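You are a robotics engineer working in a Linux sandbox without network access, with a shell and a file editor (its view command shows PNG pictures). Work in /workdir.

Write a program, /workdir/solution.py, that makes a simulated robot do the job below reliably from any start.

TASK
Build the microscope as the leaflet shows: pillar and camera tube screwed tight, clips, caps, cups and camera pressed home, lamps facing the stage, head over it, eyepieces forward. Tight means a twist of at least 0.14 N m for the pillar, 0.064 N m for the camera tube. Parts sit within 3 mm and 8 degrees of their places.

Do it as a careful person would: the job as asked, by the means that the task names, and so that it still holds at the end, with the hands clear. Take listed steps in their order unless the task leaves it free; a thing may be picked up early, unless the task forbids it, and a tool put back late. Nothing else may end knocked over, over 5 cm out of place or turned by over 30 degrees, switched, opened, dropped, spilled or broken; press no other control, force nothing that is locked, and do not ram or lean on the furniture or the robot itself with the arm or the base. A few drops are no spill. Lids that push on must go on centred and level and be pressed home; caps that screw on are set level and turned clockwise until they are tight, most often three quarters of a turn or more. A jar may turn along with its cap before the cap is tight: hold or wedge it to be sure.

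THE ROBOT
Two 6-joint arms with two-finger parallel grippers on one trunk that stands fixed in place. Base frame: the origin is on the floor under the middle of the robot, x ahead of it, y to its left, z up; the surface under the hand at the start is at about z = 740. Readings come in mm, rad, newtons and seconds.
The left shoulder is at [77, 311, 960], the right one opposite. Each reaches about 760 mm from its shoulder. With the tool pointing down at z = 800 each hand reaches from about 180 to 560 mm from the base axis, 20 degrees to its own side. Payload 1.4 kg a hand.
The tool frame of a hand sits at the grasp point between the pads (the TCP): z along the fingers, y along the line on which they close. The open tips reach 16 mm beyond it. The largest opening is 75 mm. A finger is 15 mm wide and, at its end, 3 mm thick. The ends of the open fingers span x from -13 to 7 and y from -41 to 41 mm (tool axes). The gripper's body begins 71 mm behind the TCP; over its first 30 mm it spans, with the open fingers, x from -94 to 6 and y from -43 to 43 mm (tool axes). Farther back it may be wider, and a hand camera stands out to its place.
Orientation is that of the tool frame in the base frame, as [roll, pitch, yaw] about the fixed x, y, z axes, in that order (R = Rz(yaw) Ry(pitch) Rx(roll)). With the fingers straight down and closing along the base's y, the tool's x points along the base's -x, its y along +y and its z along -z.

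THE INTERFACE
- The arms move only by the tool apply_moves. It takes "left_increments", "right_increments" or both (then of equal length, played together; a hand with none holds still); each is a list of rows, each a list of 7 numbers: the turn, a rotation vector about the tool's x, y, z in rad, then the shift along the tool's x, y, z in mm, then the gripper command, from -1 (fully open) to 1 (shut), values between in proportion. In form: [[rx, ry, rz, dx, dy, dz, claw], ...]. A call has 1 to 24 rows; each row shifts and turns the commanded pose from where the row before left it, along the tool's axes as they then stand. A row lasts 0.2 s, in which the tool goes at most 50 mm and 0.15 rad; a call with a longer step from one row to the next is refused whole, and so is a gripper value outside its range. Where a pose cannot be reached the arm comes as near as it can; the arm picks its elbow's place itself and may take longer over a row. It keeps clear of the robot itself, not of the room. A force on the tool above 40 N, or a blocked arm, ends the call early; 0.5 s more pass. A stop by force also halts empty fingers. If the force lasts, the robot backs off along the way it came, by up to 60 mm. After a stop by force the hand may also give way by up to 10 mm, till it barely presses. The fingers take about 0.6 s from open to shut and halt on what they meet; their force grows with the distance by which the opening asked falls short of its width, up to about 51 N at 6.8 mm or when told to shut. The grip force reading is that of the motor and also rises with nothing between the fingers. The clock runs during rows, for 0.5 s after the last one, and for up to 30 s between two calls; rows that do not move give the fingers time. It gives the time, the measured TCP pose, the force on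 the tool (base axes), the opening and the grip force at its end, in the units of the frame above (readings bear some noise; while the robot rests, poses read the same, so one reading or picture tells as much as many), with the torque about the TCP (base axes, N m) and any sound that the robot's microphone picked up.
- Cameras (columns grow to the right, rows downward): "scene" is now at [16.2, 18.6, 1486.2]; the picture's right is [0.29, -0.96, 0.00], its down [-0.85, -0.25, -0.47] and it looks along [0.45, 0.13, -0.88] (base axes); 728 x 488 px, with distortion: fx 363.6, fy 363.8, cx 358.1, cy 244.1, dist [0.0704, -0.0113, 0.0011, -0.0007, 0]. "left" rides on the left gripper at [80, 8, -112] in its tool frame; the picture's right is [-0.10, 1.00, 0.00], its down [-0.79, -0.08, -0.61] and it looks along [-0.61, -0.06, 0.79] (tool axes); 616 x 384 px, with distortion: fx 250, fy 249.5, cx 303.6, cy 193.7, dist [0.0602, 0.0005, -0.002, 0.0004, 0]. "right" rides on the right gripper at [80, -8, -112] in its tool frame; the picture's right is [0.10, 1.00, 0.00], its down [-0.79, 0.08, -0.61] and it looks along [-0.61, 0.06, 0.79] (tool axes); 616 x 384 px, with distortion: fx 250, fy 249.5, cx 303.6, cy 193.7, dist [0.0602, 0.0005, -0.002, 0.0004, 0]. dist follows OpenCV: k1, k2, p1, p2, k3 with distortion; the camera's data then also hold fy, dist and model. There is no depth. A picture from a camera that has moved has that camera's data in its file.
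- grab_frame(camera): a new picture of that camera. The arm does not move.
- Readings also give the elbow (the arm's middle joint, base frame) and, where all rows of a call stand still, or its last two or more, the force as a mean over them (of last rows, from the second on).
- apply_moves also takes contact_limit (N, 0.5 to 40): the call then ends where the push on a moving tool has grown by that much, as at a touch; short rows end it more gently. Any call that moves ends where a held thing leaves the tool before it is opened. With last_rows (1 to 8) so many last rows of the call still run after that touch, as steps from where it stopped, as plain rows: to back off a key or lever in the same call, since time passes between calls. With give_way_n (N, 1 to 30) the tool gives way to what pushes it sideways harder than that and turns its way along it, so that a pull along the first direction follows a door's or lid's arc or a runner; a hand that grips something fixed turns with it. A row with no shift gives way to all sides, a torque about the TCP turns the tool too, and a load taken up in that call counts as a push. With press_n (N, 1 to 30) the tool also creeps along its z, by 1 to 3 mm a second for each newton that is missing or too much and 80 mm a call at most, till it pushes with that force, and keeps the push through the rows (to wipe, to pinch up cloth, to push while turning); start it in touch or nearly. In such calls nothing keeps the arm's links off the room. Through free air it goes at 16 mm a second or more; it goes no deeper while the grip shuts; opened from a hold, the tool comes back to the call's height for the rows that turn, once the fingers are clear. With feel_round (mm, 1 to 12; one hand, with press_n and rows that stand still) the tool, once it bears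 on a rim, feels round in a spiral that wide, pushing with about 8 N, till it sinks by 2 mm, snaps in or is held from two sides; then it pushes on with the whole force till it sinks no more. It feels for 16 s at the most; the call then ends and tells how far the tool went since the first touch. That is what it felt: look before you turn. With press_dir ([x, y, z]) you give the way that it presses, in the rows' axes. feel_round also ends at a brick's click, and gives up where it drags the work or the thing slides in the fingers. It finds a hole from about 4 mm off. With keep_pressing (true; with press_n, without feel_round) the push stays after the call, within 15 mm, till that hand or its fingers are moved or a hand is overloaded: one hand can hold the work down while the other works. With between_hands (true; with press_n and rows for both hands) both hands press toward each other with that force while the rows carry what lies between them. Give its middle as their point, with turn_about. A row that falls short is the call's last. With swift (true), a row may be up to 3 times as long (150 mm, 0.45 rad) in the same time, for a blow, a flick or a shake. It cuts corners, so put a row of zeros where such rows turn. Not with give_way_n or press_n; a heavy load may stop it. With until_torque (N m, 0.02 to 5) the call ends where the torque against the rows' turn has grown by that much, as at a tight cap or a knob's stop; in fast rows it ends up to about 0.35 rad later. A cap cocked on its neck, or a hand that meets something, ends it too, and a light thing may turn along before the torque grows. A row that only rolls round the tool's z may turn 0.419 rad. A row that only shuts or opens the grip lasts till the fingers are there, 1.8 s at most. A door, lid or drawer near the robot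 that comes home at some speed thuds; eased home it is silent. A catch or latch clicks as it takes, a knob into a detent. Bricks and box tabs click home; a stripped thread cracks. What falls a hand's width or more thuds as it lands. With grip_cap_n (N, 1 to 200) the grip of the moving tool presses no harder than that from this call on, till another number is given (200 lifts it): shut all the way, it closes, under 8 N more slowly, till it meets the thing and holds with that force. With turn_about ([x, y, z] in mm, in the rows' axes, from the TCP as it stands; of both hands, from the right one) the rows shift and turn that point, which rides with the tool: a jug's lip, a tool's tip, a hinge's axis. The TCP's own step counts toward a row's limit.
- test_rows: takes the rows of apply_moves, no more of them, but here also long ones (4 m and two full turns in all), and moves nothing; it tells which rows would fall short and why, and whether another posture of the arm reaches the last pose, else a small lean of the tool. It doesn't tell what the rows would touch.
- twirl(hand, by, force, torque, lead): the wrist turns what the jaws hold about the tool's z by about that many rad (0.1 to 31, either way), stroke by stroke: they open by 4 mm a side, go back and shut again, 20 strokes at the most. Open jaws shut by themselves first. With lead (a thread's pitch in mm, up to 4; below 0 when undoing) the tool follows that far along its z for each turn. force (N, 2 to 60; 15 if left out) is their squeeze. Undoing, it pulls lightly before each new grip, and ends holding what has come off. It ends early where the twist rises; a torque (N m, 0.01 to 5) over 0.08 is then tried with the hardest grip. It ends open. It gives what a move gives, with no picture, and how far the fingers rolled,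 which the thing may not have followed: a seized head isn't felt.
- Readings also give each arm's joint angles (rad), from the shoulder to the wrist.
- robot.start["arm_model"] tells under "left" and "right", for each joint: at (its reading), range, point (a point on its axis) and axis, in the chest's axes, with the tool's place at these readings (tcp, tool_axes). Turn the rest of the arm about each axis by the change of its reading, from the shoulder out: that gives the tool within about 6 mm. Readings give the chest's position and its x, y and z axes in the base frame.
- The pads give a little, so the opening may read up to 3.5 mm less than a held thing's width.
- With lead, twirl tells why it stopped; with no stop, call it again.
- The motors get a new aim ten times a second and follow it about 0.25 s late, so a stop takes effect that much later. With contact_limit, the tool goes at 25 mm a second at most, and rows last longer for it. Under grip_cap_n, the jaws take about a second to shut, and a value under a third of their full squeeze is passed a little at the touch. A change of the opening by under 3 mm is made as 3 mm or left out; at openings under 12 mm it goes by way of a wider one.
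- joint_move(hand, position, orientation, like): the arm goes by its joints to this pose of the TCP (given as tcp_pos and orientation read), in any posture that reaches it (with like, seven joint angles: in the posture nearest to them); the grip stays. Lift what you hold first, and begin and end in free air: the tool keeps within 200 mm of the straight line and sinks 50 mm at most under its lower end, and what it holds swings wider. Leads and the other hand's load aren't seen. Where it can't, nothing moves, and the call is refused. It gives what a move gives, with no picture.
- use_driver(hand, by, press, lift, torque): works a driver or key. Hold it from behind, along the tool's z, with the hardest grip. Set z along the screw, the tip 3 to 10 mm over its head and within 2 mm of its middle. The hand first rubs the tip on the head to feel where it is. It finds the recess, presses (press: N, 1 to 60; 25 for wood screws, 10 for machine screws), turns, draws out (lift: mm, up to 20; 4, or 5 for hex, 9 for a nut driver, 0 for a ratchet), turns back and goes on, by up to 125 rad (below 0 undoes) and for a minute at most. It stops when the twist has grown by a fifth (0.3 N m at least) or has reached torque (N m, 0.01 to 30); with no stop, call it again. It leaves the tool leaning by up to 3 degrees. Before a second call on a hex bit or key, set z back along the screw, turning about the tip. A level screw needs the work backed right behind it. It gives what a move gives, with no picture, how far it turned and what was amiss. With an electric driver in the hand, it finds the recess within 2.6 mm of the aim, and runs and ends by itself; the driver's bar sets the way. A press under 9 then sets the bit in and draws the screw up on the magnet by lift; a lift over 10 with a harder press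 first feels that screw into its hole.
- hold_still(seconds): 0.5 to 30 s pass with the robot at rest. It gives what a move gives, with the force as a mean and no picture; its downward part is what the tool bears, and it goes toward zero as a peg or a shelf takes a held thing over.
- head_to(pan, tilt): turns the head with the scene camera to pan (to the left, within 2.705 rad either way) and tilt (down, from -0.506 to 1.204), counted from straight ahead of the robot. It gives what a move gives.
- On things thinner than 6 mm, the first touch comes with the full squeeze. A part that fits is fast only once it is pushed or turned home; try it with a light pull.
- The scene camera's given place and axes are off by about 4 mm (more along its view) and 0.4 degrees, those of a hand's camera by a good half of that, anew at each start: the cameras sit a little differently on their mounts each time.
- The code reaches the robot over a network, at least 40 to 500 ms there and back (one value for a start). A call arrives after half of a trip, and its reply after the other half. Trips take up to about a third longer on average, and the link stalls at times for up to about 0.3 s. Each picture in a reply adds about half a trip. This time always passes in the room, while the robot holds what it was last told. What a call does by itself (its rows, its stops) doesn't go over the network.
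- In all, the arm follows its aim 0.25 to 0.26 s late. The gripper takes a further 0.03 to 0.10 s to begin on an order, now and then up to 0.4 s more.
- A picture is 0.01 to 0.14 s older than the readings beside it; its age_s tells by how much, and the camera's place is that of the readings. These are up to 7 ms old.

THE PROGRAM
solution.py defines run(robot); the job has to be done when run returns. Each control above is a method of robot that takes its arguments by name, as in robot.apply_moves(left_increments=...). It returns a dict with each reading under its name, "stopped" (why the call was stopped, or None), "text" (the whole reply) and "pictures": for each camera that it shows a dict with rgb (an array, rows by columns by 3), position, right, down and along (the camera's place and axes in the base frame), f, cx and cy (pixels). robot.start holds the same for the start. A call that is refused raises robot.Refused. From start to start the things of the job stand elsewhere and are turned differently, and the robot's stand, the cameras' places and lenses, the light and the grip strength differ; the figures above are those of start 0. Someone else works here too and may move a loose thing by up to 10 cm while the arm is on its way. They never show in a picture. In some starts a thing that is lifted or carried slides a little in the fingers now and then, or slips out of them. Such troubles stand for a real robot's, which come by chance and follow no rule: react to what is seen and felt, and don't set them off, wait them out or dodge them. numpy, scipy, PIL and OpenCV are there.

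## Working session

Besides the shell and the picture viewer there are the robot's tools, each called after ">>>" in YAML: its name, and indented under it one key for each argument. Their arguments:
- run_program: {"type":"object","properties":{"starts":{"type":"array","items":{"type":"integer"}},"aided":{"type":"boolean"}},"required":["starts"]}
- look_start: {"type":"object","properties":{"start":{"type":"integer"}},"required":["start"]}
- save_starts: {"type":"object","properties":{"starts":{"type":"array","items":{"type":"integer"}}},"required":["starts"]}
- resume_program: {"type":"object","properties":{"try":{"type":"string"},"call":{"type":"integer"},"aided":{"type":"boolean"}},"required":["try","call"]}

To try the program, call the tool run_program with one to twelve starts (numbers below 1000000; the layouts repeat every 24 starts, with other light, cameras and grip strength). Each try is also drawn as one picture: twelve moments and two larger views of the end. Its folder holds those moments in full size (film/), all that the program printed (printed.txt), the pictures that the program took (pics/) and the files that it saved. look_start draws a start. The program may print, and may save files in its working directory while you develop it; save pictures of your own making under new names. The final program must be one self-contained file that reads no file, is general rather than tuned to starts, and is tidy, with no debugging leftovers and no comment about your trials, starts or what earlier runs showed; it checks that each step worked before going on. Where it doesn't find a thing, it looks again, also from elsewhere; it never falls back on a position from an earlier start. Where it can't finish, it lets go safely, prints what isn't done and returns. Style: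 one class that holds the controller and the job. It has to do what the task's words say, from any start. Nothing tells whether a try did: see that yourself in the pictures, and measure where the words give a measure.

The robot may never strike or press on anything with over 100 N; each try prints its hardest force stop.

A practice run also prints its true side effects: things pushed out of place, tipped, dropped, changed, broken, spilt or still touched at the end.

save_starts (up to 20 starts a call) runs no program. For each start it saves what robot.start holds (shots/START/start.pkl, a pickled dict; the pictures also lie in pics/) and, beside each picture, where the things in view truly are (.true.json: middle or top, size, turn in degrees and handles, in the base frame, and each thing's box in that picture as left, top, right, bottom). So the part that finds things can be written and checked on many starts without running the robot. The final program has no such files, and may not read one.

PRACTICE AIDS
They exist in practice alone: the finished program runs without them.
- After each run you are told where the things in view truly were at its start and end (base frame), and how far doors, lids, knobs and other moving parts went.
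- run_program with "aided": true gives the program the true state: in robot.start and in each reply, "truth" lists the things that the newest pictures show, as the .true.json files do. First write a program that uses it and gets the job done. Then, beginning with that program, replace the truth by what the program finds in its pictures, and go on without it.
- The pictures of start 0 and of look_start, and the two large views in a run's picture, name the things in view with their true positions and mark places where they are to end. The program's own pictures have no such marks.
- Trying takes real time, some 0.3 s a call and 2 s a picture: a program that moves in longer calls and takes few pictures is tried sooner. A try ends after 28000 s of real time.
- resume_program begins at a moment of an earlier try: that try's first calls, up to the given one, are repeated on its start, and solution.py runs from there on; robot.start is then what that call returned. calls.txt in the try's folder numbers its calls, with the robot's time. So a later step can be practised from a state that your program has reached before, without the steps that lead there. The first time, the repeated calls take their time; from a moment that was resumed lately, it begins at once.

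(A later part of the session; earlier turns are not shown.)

>>> run_program:
  starts: [0,1,2,3,17,21]
  aided: true

```text
start 0: the program ran to its end; ended at 1484 s after 796 calls; force stops 0; side effects: none; picture: runs/031_start0/film.png
truly, at the start (base frame, mm): microscope base middle [455.0, 130.0, 760.0], turned -91.0 degrees; blue filter middle [314.0, 537.0, 755.0], turned -90.0 degrees; stage plate middle [314.0, 457.0, 756.0], turned -90.0 degrees; spot lamp middle [461.0, 598.0, 748.0], turned 132.0 degrees; spot lamp middle [235.0, 143.0, 748.0], turned -15.0 degrees; spacer sleeve middle [605.0, 297.0, 775.0], turned -25.0 degrees; focus arm middle [490.0, 438.0, 763.0], turned -2.0 degrees; microscope head middle [485.0, -49.0, 809.0], turned 69.0 degrees; eyepiece middle [302.0, 34.0, 763.0], turned 71.0 degrees; eyepiece middle [384.0, -10.0, 763.0], turned -113.0 degrees; stage clip middle [406.0, 409.0, 745.0], turned 124.0 degrees; stage clip middle [226.0, 595.0, 745.0], turned 94.0 degrees; pillar middle [528.0, -152.0, 824.0], turned -92.0 degrees; pillar cap middle [332.0, -241.0, 748.0], turned 20.0 degrees; camera tube middle [488.0, -306.0, 755.0], turned -148.0 degrees; microscope camera middle [364.0, -180.0, 758.0], turned 8.0 degrees
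truly, at the end (base frame, mm): microscope base middle [455.0, 130.0, 760.0], turned -91.0 degrees; blue filter middle [314.0, 537.0, 755.0], turned -90.0 degrees; stage plate middle [314.0, 457.0, 756.0], turned -90.0 degrees; spot lamp middle [461.0, 598.0, 748.0], turned 132.0 degrees; spot lamp middle [235.0, 143.0, 748.0], turned -15.0 degrees; focus arm middle [475.0, 110.0, 862.0], turned -71.0 degrees; microscope head middle [443.0, 110.0, 885.0], turned 141.0 degrees; eyepiece middle [296.0, 168.0, 763.0], turned 29.0 degrees; eyepiece middle [548.0, 87.0, 776.0], turned -91.0 degrees; stage clip middle [406.0, 409.0, 745.0], turned 124.0 degrees; stage clip middle [226.0, 595.0, 745.0], turned 94.0 degrees; pillar middle [530.0, 129.0, 849.0], turned -104.0 degrees; pillar cap middle [530.0, 129.0, 929.0], turned 46.0 degrees; camera tube middle [425.0, 89.0, 937.0], turned 134.0 degrees; eye cup middle [425.0, -226.0, 747.0], turned 102.0 degrees; eye cup middle [274.0, -254.0, 747.0], turned 151.0 degrees

start 1: the program ran to its end; ended at 1099 s after 577 calls; force stops 0; side effects: none; picture: runs/031_start1/film.png
truly, at the start (base frame, mm): microscope base middle [477.0, 32.0, 760.0], turned -85.0 degrees; blue filter middle [314.0, 437.0, 755.0], turned -90.0 degrees; stage plate middle [314.0, 357.0, 756.0], turned -90.0 degrees; spot lamp middle [406.0, 304.0, 749.0], turned -136.0 degrees; spot lamp middle [217.0, 173.0, 748.0], turned -2.0 degrees; spacer sleeve middle [581.0, 160.0, 775.0], turned 168.0 degrees; focus arm middle [528.0, 301.0, 763.0], turned -126.0 degrees; microscope head middle [501.0, -168.0, 811.0], turned -90.0 degrees; eyepiece middle [292.0, -184.0, 763.0], turned 124.0 degrees; eyepiece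 middle [290.0, 53.0, 763.0], turned -174.0 degrees; stage clip middle [501.0, 416.0, 745.0], turned -33.0 degrees; stage clip middle [365.0, 263.0, 750.0], turned -153.0 degrees; pillar middle [519.0, -268.0, 824.0], turned -90.0 degrees; pillar cap middle [379.0, -164.0, 748.0], turned -174.0 degrees; camera tube middle [307.0, -98.0, 755.0], turned 133.0 degrees; microscope camera middle [370.0, -222.0, 758.0], turned 128.0 degrees
truly, at the end (base frame, mm): microscope base middle [477.0, 32.0, 760.0], turned -86.0 degrees; blue filter middle [314.0, 437.0, 755.0], turned -90.0 degrees; stage plate middle [314.0, 357.0, 756.0], turned -90.0 degrees; spot lamp middle [406.0, 304.0, 749.0], turned -136.0 degrees; spot lamp middle [217.0, 173.0, 748.0], turned -2.0 degrees; spacer sleeve middle [552.0, 38.0, 805.0], turned 169.0 degrees; focus arm middle [494.0, 30.0, 862.0], turned -83.0 degrees; microscope head middle [429.0, 24.0, 884.0], turned -87.0 degrees; eyepiece middle [389.0, -6.0, 941.0], turned 7.0 degrees; eyepiece middle [387.0, 50.0, 940.0], turned -177.0 degrees; stage clip middle [501.0, 416.0, 745.0], turned -33.0 degrees; stage clip middle [365.0, 263.0, 750.0], turned -153.0 degrees; pillar middle [552.0, 38.0, 849.0], turned -88.0 degrees; pillar cap middle [552.0, 38.0, 929.0], turned -130.0 degrees; camera tube middle [301.0, -43.0, 755.0], turned 170.0 degrees; microscope camera middle [370.0, -222.0, 758.0], turned 128.0 degrees

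start 2: the program ran to its end; ended at 1024 s after 527 calls; force stops 0; side effects: none; picture: runs/031_start2/film.png
truly, at the start (base frame, mm): microscope base middle [466.0, -17.0, 760.0], turned -88.0 degrees; blue filter middle [320.0, 414.0, 755.0], turned -90.0 degrees; stage plate middle [321.0, 334.0, 756.0], turned -90.0 degrees; spot lamp middle [223.0, -128.0, 748.0], turned -19.0 degrees; spot lamp middle [309.0, -157.0, 748.0], turned 99.0 degrees; spacer sleeve middle [517.0, 431.0, 775.0], turned 87.0 degrees; focus arm middle [532.0, 207.0, 763.0], turned -79.0 degrees; microscope head middle [490.0, -205.0, 811.0], turned -90.0 degrees; eyepiece middle [604.0, -189.0, 763.0], turned -4.0 degrees; eyepiece middle [293.0, -393.0, 763.0], turned 63.0 degrees; stage clip middle [456.0, 127.0, 745.0], turned 54.0 degrees; stage clip middle [301.0, -40.0, 745.0], turned 16.0 degrees; pillar middle [509.0, -305.0, 824.0], turned -90.0 degrees; pillar cap middle [404.0, -330.0, 748.0], turned -79.0 degrees; camera tube middle [295.0, 98.0, 755.0], turned -19.0 degrees; microscope camera middle [483.0, -410.0, 758.0], turned 177.0 degrees
truly, at the end (base frame, mm): microscope base middle [466.0, -17.0, 760.0], turned -88.0 degrees; blue filter middle [320.0, 414.0, 755.0], turned -90.0 degrees; stage plate middle [321.0, 334.0, 756.0], turned -90.0 degrees; spot lamp middle [223.0, -128.0, 748.0], turned -19.0 degrees; spot lamp middle [309.0, -157.0, 748.0], turned 99.0 degrees; spacer sleeve middle [541.0, -15.0, 805.0], turned 5.0 degrees; focus arm middle [483.0, -18.0, 862.0], turned -87.0 degrees; microscope head middle [417.0, -21.0, 884.0], turned -86.0 degrees; eyepiece middle [378.0, -52.0, 940.0], turned 53.0 degrees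; eyepiece middle [375.0, 5.0, 940.0], turned 68.0 degrees; stage clip middle [456.0, 127.0, 745.0], turned 54.0 degrees; stage clip middle [301.0, -40.0, 745.0], turned 16.0 degrees; pillar middle [541.0, -14.0, 849.0], turned -88.0 degrees; pillar cap middle [541.0, -14.0, 929.0], turned -134.0 degrees; camera tube middle [295.0, 98.0, 755.0], turned -19.0 degrees; microscope camera middle [483.0, -410.0, 758.0], turned 177.0 degrees

start 3: the program ran to its end; ended at 1858 s after 1034 calls; force stops 0; side effects: ms eye0 is still touched; picture: runs/031_start3/film.png
truly, at the start (base frame, mm): microscope base middle [447.0, 43.0, 760.0], turned -95.0 degrees; blue filter middle [244.0, 420.0, 755.0], turned -90.0 degrees; stage plate middle [244.0, 340.0, 756.0], turned -90.0 degrees; spot lamp middle [389.0, 436.0, 748.0], turned -122.0 degrees; spot lamp middle [359.0, 533.0, 748.0], turned 126.0 degrees; spacer sleeve middle [400.0, 189.0, 775.0], turned -53.0 degrees; focus arm middle [563.0, 384.0, 763.0], turned 86.0 degrees; microscope head middle [496.0, -118.0, 807.0], turned -93.0 degrees; eyepiece middle [286.0, 103.0, 763.0], turned 55.0 degrees; eyepiece middle [338.0, -98.0, 763.0], turned -156.0 degrees; stage clip middle [301.0, 441.0, 750.0], turned 96.0 degrees; stage clip middle [209.0, 43.0, 745.0], turned 143.0 degrees; pillar middle [459.0, -255.0, 824.0], turned -90.0 degrees; pillar cap middle [334.0, -265.0, 748.0], turned 80.0 degrees; camera tube middle [268.0, -235.0, 755.0], turned -104.0 degrees; microscope camera middle [293.0, -328.0, 758.0], turned 115.0 degrees
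truly, at the end (base frame, mm): microscope base middle [448.0, 42.0, 760.0], turned -95.0 degrees; blue filter middle [244.0, 420.0, 755.0], turned -90.0 degrees; stage plate middle [244.0, 340.0, 756.0], turned -90.0 degrees; spot lamp middle [389.0, 436.0, 748.0], turned -122.0 degrees; spot lamp middle [359.0, 533.0, 748.0], turned 126.0 degrees; spacer sleeve middle [522.0, 36.0, 805.0], turned -56.0 degrees; focus arm middle [468.0, 58.0, 862.0], turned -112.0 degrees; microscope head middle [435.0, 92.0, 884.0], turned 149.0 degrees; eyepiece middle [340.0, 87.0, 965.0], turned -123.0 degrees; eyepiece middle [338.0, -98.0, 763.0], turned -156.0 degrees; stage clip middle [301.0, 441.0, 750.0], turned 96.0 degrees; stage clip middle [209.0, 43.0, 745.0], turned 143.0 degrees; pillar middle [522.0, 36.0, 849.0], turned -96.0 degrees; pillar cap middle [522.0, 36.0, 929.0], turned 114.0 degrees; camera tube middle [420.0, 70.0, 937.0], turned 179.0 degrees; microscope camera middle [399.0, 226.0, 759.0], turned -93.0 degrees

start 17: the program ran to its end; ended at 967 s after 461 calls; force stops 0; side effects: ms pillar is still touched; ms tip is still touched; picture: runs/031_start17/film.png
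truly, at the start (base frame, mm): microscope base middle [498.0, 157.0, 760.0], turned -90.0 degrees; blue filter middle [372.0, 527.0, 755.0], turned -87.0 degrees; stage plate middle [376.0, 447.0, 756.0], turned -87.0 degrees; spot lamp middle [391.0, 300.0, 753.0], turned 178.0 degrees; spot lamp middle [340.0, 617.0, 748.0], turned -57.0 degrees; spacer sleeve middle [541.0, 570.0, 775.0], turned -96.0 degrees; focus arm middle [629.0, 364.0, 763.0], turned 166.0 degrees; microscope head middle [409.0, -5.0, 802.0], turned 74.0 degrees; eyepiece middle [401.0, -184.0, 763.0], turned -155.0 degrees; eyepiece middle [346.0, -232.0, 763.0], turned 32.0 degrees; stage clip middle [623.0, 607.0, 745.0], turned 17.0 degrees; stage clip middle [335.0, 167.0, 745.0], turned 49.0 degrees; pillar middle [558.0, -134.0, 824.0], turned -89.0 degrees; pillar cap middle [684.0, -165.0, 748.0], turned -152.0 degrees; camera tube middle [380.0, -121.0, 755.0], turned 16.0 degrees; microscope camera middle [536.0, -236.0, 758.0], turned 23.0 degrees
truly, at the end (base frame, mm): microscope base middle [470.0, 3.0, 760.0], turned -163.0 degrees; blue filter middle [372.0, 527.0, 755.0], turned -87.0 degrees; stage plate middle [376.0, 447.0, 756.0], turned -87.0 degrees; spot lamp middle [391.0, 300.0, 753.0], turned 178.0 degrees; spot lamp middle [340.0, 617.0, 748.0], turned -57.0 degrees; spacer sleeve middle [493.0, -69.0, 805.0], turned 110.0 degrees; focus arm middle [475.0, -13.0, 862.0], turned -163.0 degrees; microscope head middle [380.0, -18.0, 802.0], turned 99.0 degrees; eyepiece middle [401.0, -184.0, 763.0], turned -155.0 degrees; eyepiece middle [346.0, -232.0, 763.0], turned 32.0 degrees; stage clip middle [623.0, 607.0, 745.0], turned 17.0 degrees; stage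 clip middle [335.0, 167.0, 745.0], turned 49.0 degrees; pillar middle [492.0, -69.0, 849.0], turned -174.0 degrees; pillar cap middle [492.0, -69.0, 929.0], turned -127.0 degrees; camera tube middle [380.0, -121.0, 755.0], turned 16.0 degrees; microscope camera middle [535.0, -333.0, 758.0], turned 56.0 degrees

start 21: the program ran to its end; ended at 1534 s after 743 calls; force stops 0; side effects: ms camera is still touched; picture: runs/031_start21/film.png
truly, at the start (base frame, mm): microscope base middle [504.0, 46.0, 760.0], turned -96.0 degrees; blue filter middle [291.0, 459.0, 755.0], turned -84.0 degrees; stage plate middle [299.0, 379.0, 756.0], turned -84.0 degrees; spot lamp middle [378.0, 322.0, 751.0], turned -171.0 degrees; spot lamp middle [290.0, 325.0, 753.0], turned 75.0 degrees; spacer sleeve middle [658.0, 482.0, 775.0], turned -92.0 degrees; focus arm middle [556.0, 262.0, 763.0], turned 141.0 degrees; microscope head middle [458.0, -188.0, 811.0], turned -104.0 degrees; eyepiece middle [317.0, -21.0, 763.0], turned 104.0 degrees; eyepiece middle [583.0, -419.0, 763.0], turned -137.0 degrees; stage clip middle [254.0, 251.0, 750.0], turned -55.0 degrees; stage clip middle [440.0, 242.0, 745.0], turned -22.0 degrees; pillar middle [452.0, -290.0, 824.0], turned -104.0 degrees; pillar cap middle [411.0, -410.0, 748.0], turned -95.0 degrees; camera tube middle [273.0, -219.0, 755.0], turned -30.0 degrees; microscope camera middle [254.0, -100.0, 758.0], turned -58.0 degrees
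truly, at the end (base frame, mm): microscope base middle [507.0, 49.0, 760.0], turned -98.0 degrees; stage plate middle [299.0, 379.0, 756.0], turned -84.0 degrees; spot lamp middle [378.0, 322.0, 751.0], turned -171.0 degrees; spot lamp middle [290.0, 325.0, 753.0], turned 75.0 degrees; spacer sleeve middle [582.0, 38.0, 805.0], turned 153.0 degrees; focus arm middle [553.0, 90.0, 862.0], turned -151.0 degrees; microscope head middle [528.0, 150.0, 884.0], turned -168.0 degrees; eyepiece middle [317.0, -21.0, 763.0], turned 104.0 degrees; eyepiece middle [583.0, -419.0, 763.0], turned -137.0 degrees; stage clip middle [254.0, 251.0, 750.0], turned -55.0 degrees; stage clip middle [440.0, 242.0, 745.0], turned -22.0 degrees; pillar cap middle [581.0, 38.0, 929.0], turned 6.0 degrees; camera tube middle [533.0, 124.0, 937.0], turned -166.0 degrees; microscope camera middle [466.0, 53.0, 803.0], turned 79.0 degrees; eye cup middle [597.0, -93.0, 747.0], turned 172.0 degrees; eye cup middle [277.0, -283.0, 747.0], turned -36.0 degrees
```

```bash
cd /workdir/runs; cut -c1-190 031_start1/log.txt | grep -v -E "review|poised|dipped" | head -220
```

```text
29 == SAVED survey cpu 4
29 plan pillar 0.69 ((right 60.00))
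38 grasp pillar [0.8 -1.0 0.2|0.3 -0.4 -0.0] 21.10 22.00
40 held 0.61 21.10 ~[ 0.1 -3.9 -0.5] tilt 2/1 yaw -91.0 z 842.0
43 held 0.47 21.10 ~[-0.1 -1.1  1. ] tilt 1/0 yaw -87.0 z 870.0
47 watch ((0.72 0.78) (0.47 0.85)) [ 1.21 -4.44 12.17] sd [0.57 0.6  0.44] ~[ 0.4 -0.1 -0.1] tilt 1/1 yaw -87.0 z 861.0
53 push 3 [0.02 0.57 6.73] [-2.5 -1.6  3.3]
55 watch ((0.66 0.79) (0.54 0.85)) [0.41 0.69 6.59] sd [0.55 0.57 0.42] ~[ 0.7 -0.4  0.3] tilt 0/0 yaw -88.0 z 855.0
58 push 0 [1.06 0.34 5.61] [2.5 0.7 2. ]
61 watch ((0.63 0.86)) [0.17 0.21 6.73] sd [0.36 0.34 0.59] ~[ 0.3 -0.5  0.5] tilt 0/0 yaw -88.0 z 855.0
61 tilt 0.23 yaw -0.00
61 stroke pillar right -200.00 -88.89 60.10 [  0.   0. 130.]
70 grasp pillar [0.4 -0.3 -1.6|0.6 0.4 0.6] 21.10 22.00
74 twist (0.03 0.07) 0.25 ((pillar 855.00 -177.00))
81 twist (0.07 0.04) 0.49 ((pillar 854.00 94.00))
88 twist (0.07 0.05) 0.74 ((pillar 854.00 4.00))
95 twist (0.07 0.07) 0.99 ((pillar 854.00 -86.00))
102 twist (0.01 0.10) 1.23 ((pillar 853.00 -175.00))
109 twist (0.09 0.03) 1.48 ((pillar 853.00 95.00))
116 twist (0.06 0.06) 1.73 ((pillar 852.00 5.00))
123 twist (0.08 0.08) 1.98 ((pillar 852.00 -84.00))
130 twist (0.07 0.06) 2.22 ((pillar 852.00 -174.00))
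137 twist (0.03 0.08) 2.47 ((pillar 851.00 96.00))
144 twist (0.02 0.07) 2.72 ((pillar 851.00 7.00))
151 twist (0.10 0.11) 2.96 ((pillar 851.00 -84.00))
158 twist (0.05 0.11) 3.21 ((pillar 850.00 -174.00))
165 twist (0.02 0.07) 3.46 ((pillar 850.00 96.00))
172 twist (0.08 0.08) 3.70 ((pillar 849.00 6.00))
179 twist (0.07 0.26) 3.95 ((pillar 849.00 -84.00))
186 twist (0.19 0.27) 4.20 ((pillar 849.00 -88.00))
189 watch ((0.65 None)) [0.34 0.01 0.33] sd [0.3  0.26 0.27] ~[-0.1 -0.9  0.1] tilt 0/0 yaw -88.0 z 849.0
189 tilt 0.25 yaw -0.00
189 == SAVED pillar cpu 10
189 plan sleeve 2.82 ((right 60.11))
198 grasp sleeve [0.8 1.4 0.4|0.0 -0.3 -0.2] 31.00 32.00
200 held 0.77 31.00 ~[0.3 0.7 0.1] tilt 3/2 yaw 168.0 z 783.0
202 held 0.81 31.00 ~[ 1.4 -0.5  1.4] tilt 1/1 yaw 167.0 z 964.0
206 watch ((0.82 0.65) (0.80 0.49)) [  1.78  -3.35 157.79] sd [0.54 0.45 0.45] ~[ 1.1 -1.   0.8] tilt 1/1 yaw 167.0 z 962.0
209 push 3 [  1.42  -1.6  139.37] [2.7 1.8 2.4]
211 watch ((0.79 0.65) (0.85 0.48)) [  0.47  -0.8  138.59] sd [0.48 0.42 0.43] ~[ 0.2 -0.5  1.5] tilt 0/0 yaw 167.0 z 942.0
213 lowered 2.00 [ 0.95 -0.77 97.71] [3.5 3.3 1.6]
214 lowered 2.00 [-0.05 -0.35 59.76] [1.5 2.1 1.7]
215 lowered 2.00 [ 0.12  0.25 23.75] [2.2 1.7 1.9]
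216 lowered 2.00 [0.21 1.48 0.37] [2.3 1.  3.5]
217 push 3.00 [ 0.01  0.64 -0.74] [-1.8 -1.1  4.1]
218 push 0 [-0.69  0.77 -0.68] [-2.8 -1.9  0.7]
221 watch ((0.85 0.73)) [-0.01  0.1   0.06] sd [0.35 0.33 0.45] ~[-0.   0.3  0.1] tilt 0/0 yaw 168.0 z 805.0
221 tilt 0.25 yaw 0.00
221 == SAVED sleeve cpu 12
221 plan arm 4.89 ((left 52.31))
233 grasp arm [-1.0 -0.5 -0.7|-0.2 0.4 -0.0] 63.90 64.00
235 held 0.70 63.90 ~[-0.6  3.6  0.6] tilt 3/2 yaw -126.0 z 776.0
237 held 0.65 63.90 ~[-0.5  1.2  1.9] tilt 3/3 yaw -86.0 z 953.0
242 watch ((0.77 0.79) (0.68 None)) [-2.03 -5.37 86.24] sd [0.45 0.49 0.49] ~[-0.7  0.2  2.1] tilt 2/2 yaw -86.0 z 949.0
246 push 3 [-0.42 -1.26 67.28] [ 1.2 -1.2 -0.5]
248 watch ((0.70 0.80) (0.81 None)) [-0.48 -1.03 66.63] sd [0.41 0.57 0.51] ~[-0.7 -0.6  1.9] tilt 2/2 yaw -85.0 z 929.0
251 lowered 2.00 [ 0.62 -1.6  28.04] [ 0.1 -0.7 -0.1]
252 lowered 2.00 [-0.81 -0.18  0.06] [-2.8 -0.5  5.2]
253 push 3.00 [-0.89 -0.23  0.1 ] [-2.4  0.5  3.7]
254 push 0 [-0.5  -0.22  0.88] [-0.4 -0.1  1.5]
257 watch ((0.83 0.67)) [-0.2  -0.04  0.58] sd [0.35 0.31 0.46] ~[-0.8  0.6  1.1] tilt 0/1 yaw -85.0 z 862.0
257 tilt 0.55 yaw 0.11
257 == SAVED arm cpu 17
257 plan cap 1.40 ((left 44.89))
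271 grasp cap [-0.4 -0.2 -0.4|-0.5 -0.1 -0.1] 24.50 26.00
273 held 0.66 24.50 ~[-1.  -2.5 -0.4] tilt 1/0 yaw -173.0 z 770.0
275 held 0.86 24.50 ~[-0.  -0.7  0.4] tilt 1/1 yaw -130.0 z 945.0
280 watch ((0.80 0.60) (0.84 0.69)) [-1.37 -2.01  8.54] sd [0.4  0.34 0.33] ~[0.3 0.4 1.3] tilt 1/1 yaw -130.0 z 936.0
287 push 3 [0.75 0.49 4.78] [-1.1  0.1  5.3]
288 SLID 0.45 0.81 [0.6 2.5 2.5|0.4 -0.3 0.0]
289 SLID 0.48 0.69 [-2.7 -0.5 -1.4|0.9 2.0 -0.1] ~[0.7 1.9 0.9] tilt 1/0 yaw -130.0 z 935.0
289 watch ((0.82 0.57) (0.80 0.62)) [-0.26  0.44  6.22] sd [1.47 0.82 0.55] ~[-0.3  0.5  0. ] tilt 0/0 yaw -130.0 z 935.0
290 push 0 [-0.7  -0.18  6.23] [-2.5  1.5  1.3]
302 push 3 [2.42 1.6  8.37] [-0.5 -0.3  4.9]
303 push 0 [2.36 1.92 8.55] [-0.7  0.1  0.5]
314 push 3 [3.06 4.41 6.59] [ 1.8 -2.2  6.2]
315 push 0 [3.09 3.71 7.45] [ 4.2 -2.7  4.1]
320 watch ((0.79 0.55) (0.74 0.67)) [2.87 3.93 9.46] sd [0.4  0.35 0.32] ~[ 0.2 -0.2  0.3] tilt 1/1 yaw -130.0 z 938.0
331 push 3 [-0.26  0.21  2.5 ] [-1.7  0.9  2.1]
333 watch ((0.79 0.62) (0.85 0.69)) [-0.87 -0.26  2.01] sd [0.35 0.32 0.32] ~[0.1 0.1 0.9] tilt 1/2 yaw -130.0 z 930.0
   SOUND 336 heard: snap snap
336 push 6.00 [-0.32  0.24 -2.68] [0.7 0.1 9.3]
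337 push 0.00 [-1.84  0.17 -1.08] [-2.2  1.2  2.9]
340 watch ((0.84 0.70)) [-0.01  0.22  0.33] sd [0.36 0.31 0.31] ~[0.5 0.  0.1] tilt 0/0 yaw -130.0 z 929.0
340 tilt 0.05 yaw 0.00
340 == SAVED cap cpu 21
340 plan head 5.67 ((right 50.57))
351 grasp head [-0.2 -0.3 0.0|-0.0 0.6 0.1] 29.80 30.00
353 held 0.61 29.80 ~[-0.  -2.7  0.7] tilt 7/8 yaw -94.0 z 818.0
356 held 0.71 29.80 ~[-0.7 -1.8  1. ] tilt 4/4 yaw -87.0 z 920.0
360 watch ((0.58 0.44) (0.73 0.74)) [ 8.1  -3.08 32.68] sd [0.39 0.45 0.31] ~[ 0.6 -1.4  1.1] tilt 1/1 yaw -87.0 z 918.0
366 push 3 [ 0.03  0.   25.9 ] [ 1.7  1.2 -1.4]
368 watch ((0.64 0.67) (0.72 0.77)) [-0.48 -0.42 25.19] sd [0.39 0.45 0.29] ~[ 0.7 -0.3  1.2] tilt 0/0 yaw -86.0 z 910.0
370 lowered 2.00 [ 7.46  0.96 -1.07] [-2.2 -1.4  4. ]
371 push 3.00 [ 7.12  1.32 -1.08] [-0.5 -2.1  0.7]
372 push 0 [ 6.9   0.4  -1.39] [ 0.3 -0.8 -2. ]
375 watch ((0.79 0.42)) [ 1.86  1.28 -2.63] sd [0.36 0.39 0.42] ~[ 1.1  0.7 -1.9] tilt 0/1 yaw -88.0 z 884.0
375 tilt 0.10 yaw -1.71
375 == SAVED head cpu 29
375 plan tube 1.08 ((right 67.69))
379 MOVED tube
379 TROUBLE something has moved
381 plan tube 2.18 ((right 75.19))
394 grasp tube [-0.2 0.6 0.3|0.7 -0.4 0.3] 39.40 30.00
395 TROUBLE the tube is not in the grip
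399 plan tube 2.17 ((right 75.21))
407 TROUBLE something is in the way at the tube
410 == SAVED tube cpu 32
410 plan eyepiece 0.81 ((right 72.59))
418 grasp eyepiece [0.4 0.7 0.3|-0.0 0.0 -0.2] 27.60 29.00
420 SLID 0.68 0.79 [0.1 0.9 -1.2|-3.4 0.7 0.0]
420 held 0.79 27.60 ~[-2.3  0.7 -0.6] tilt 4/1 yaw -174.0 z 783.0
423 held 0.82 27.60 ~[0.3 2.3 1.4] tilt 29/30 yaw -177.0 z 962.0
428 watch ((0.63 0.72) (0.83 0.73)) [ 1.51 -4.03 23.62] sd [0.32 0.63 0.31] ~[-1.2  0.4  2.1] tilt 30/31 yaw -178.0 z 958.0
433 push 3 [ 1.51 -0.96 11.92] [-0.4  0.4  1.1]
435 watch ((0.50 0.75) (0.85 0.73)) [ 1.84 -1.09 11.01] sd [0.29 0.55 0.29] ~[-0.8 -0.1  1.8] tilt 31/32 yaw -178.0 z 949.0
438 lowered 2.00 [-0.03  0.26  1.26] [-3.4 -1.1  4.3]
439 lowered 5.00 [-0.22  0.16  0.71] [-4.  -2.6  3.9]
440 push 6.00 [-0.13 -0.24  0.34] [-3.3 -1.4  6. ]
441 push 0 [-0.2  -0.09 -0.  ] [-0.4  0.3  3.4]
444 watch ((0.64 0.74)) [ 2.05 -0.63 -0.25] sd [0.42 0.46 0.4 ] ~[-0.4 -0.1  0.7] tilt 31/31 yaw -178.0 z 940.0
444 tilt 6.37 yaw -0.00
444 == SAVED eyepiece cpu 38
444 plan eyepiece 0.85 ((right 31.15))
454 grasp eyepiece [-0.2 -0.6 -0.4|-0.1 -0.2 0.0] 27.90 29.00
456 held 0.77 27.90 ~[-2.4 -2.5 -0.8] tilt 0/0 yaw 124.0 z 786.0
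459 held 0.77 27.90 ~[ 0.3 -2.5  0.9] tilt 30/31 yaw 6.0 z 966.0
464 watch ((0.66 0.73) (0.76 0.74)) [-0.17 -3.17 26.36] sd [0.38 0.35 0.33] ~[-0.8 -0.6  1.4] tilt 31/31 yaw 6.0 z 961.0
469 push 3 [-0.14 -0.99 13.42] [-0.1  0.5  1. ]
471 watch ((0.67 0.68) (0.72 0.71)) [ 0.53 -0.53 12.97] sd [0.36 0.36 0.32] ~[-0.9 -1.5  1.2] tilt 31/31 yaw 6.0 z 951.0
474 lowered 2.00 [ 0.94 -0.28  1.27] [-3.1  0.4  4.5]
475 lowered 5.00 [ 0.43 -0.36  1.79] [-1.7 -0.4  3.6]
476 lowered 8.00 [ 1.17 -0.51  1.36] [-4.1 -1.3  5.5]
477 lowered 11.00 [ 0.75 -0.65  1.42] [-4.4 -0.2 11. ]
478 lowered 14.00 [ 0.86 -1.18  1.3 ] [-7.1 -0.8 11.3]
479 lowered 17.00 [ 0.77 -1.6   1.58] [-8.3 -1.1 12.6]
480 push 18.00 [ 1.02 -2.43  1.16] [-10.2  -1.8  15.3]
481 push 0 [ 0.44 -0.06  1.16] [-1.4 -1.3  2.5]
484 watch ((0.83 0.76)) [0.28 0.02 0.49] sd [0.63 0.44 0.71] ~[ 0.2 -0.3  0.3] tilt 31/31 yaw 7.0 z 941.0
484 tilt 0.29 yaw 0.00
484 == SAVED eyepiece cpu 42
484 plan cup 1.22 ((right 56.22))
494 grasp cup [-0.2 -0.1 0.6|0.1 0.3 0.0] 25.70 32.90
495 TROUBLE the cup is not in the grip
498 plan cup 1.21 ((right 56.22))
512 grasp cup [0.4 0.4 0.1|-0.3 0.1 -0.2] 25.40 32.90
513 TROUBLE the cup is not in the grip
517 plan cup 1.21 ((right 56.23))
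526 grasp cup [0.3 -0.1 0.6|0.2 0.3 -0.0] 26.00 32.90
527 TROUBLE the cup is not in the grip
530 == SAVED cup cpu 45
530 plan cup 1.26 ((right 55.04))
539 grasp cup [1.0 0.2 -0.0|-0.0 0.1 0.3] 24.80 32.90
540 TROUBLE the cup is not in the grip
543 plan cup 1.25 ((right 55.05))
555 grasp cup [-0.2 -0.6 0.5|-0.5 0.0 -0.2] 24.80 32.90
556 TROUBLE the cup is not in the grip
560 plan cup 1.29 ((right 55.05))
572 grasp cup [-0.9 0.2 -0.1|-0.2 -0.9 -0.0] 24.50 32.90
573 TROUBLE the cup is not in the grip
577 == SAVED cup cpu 49
```

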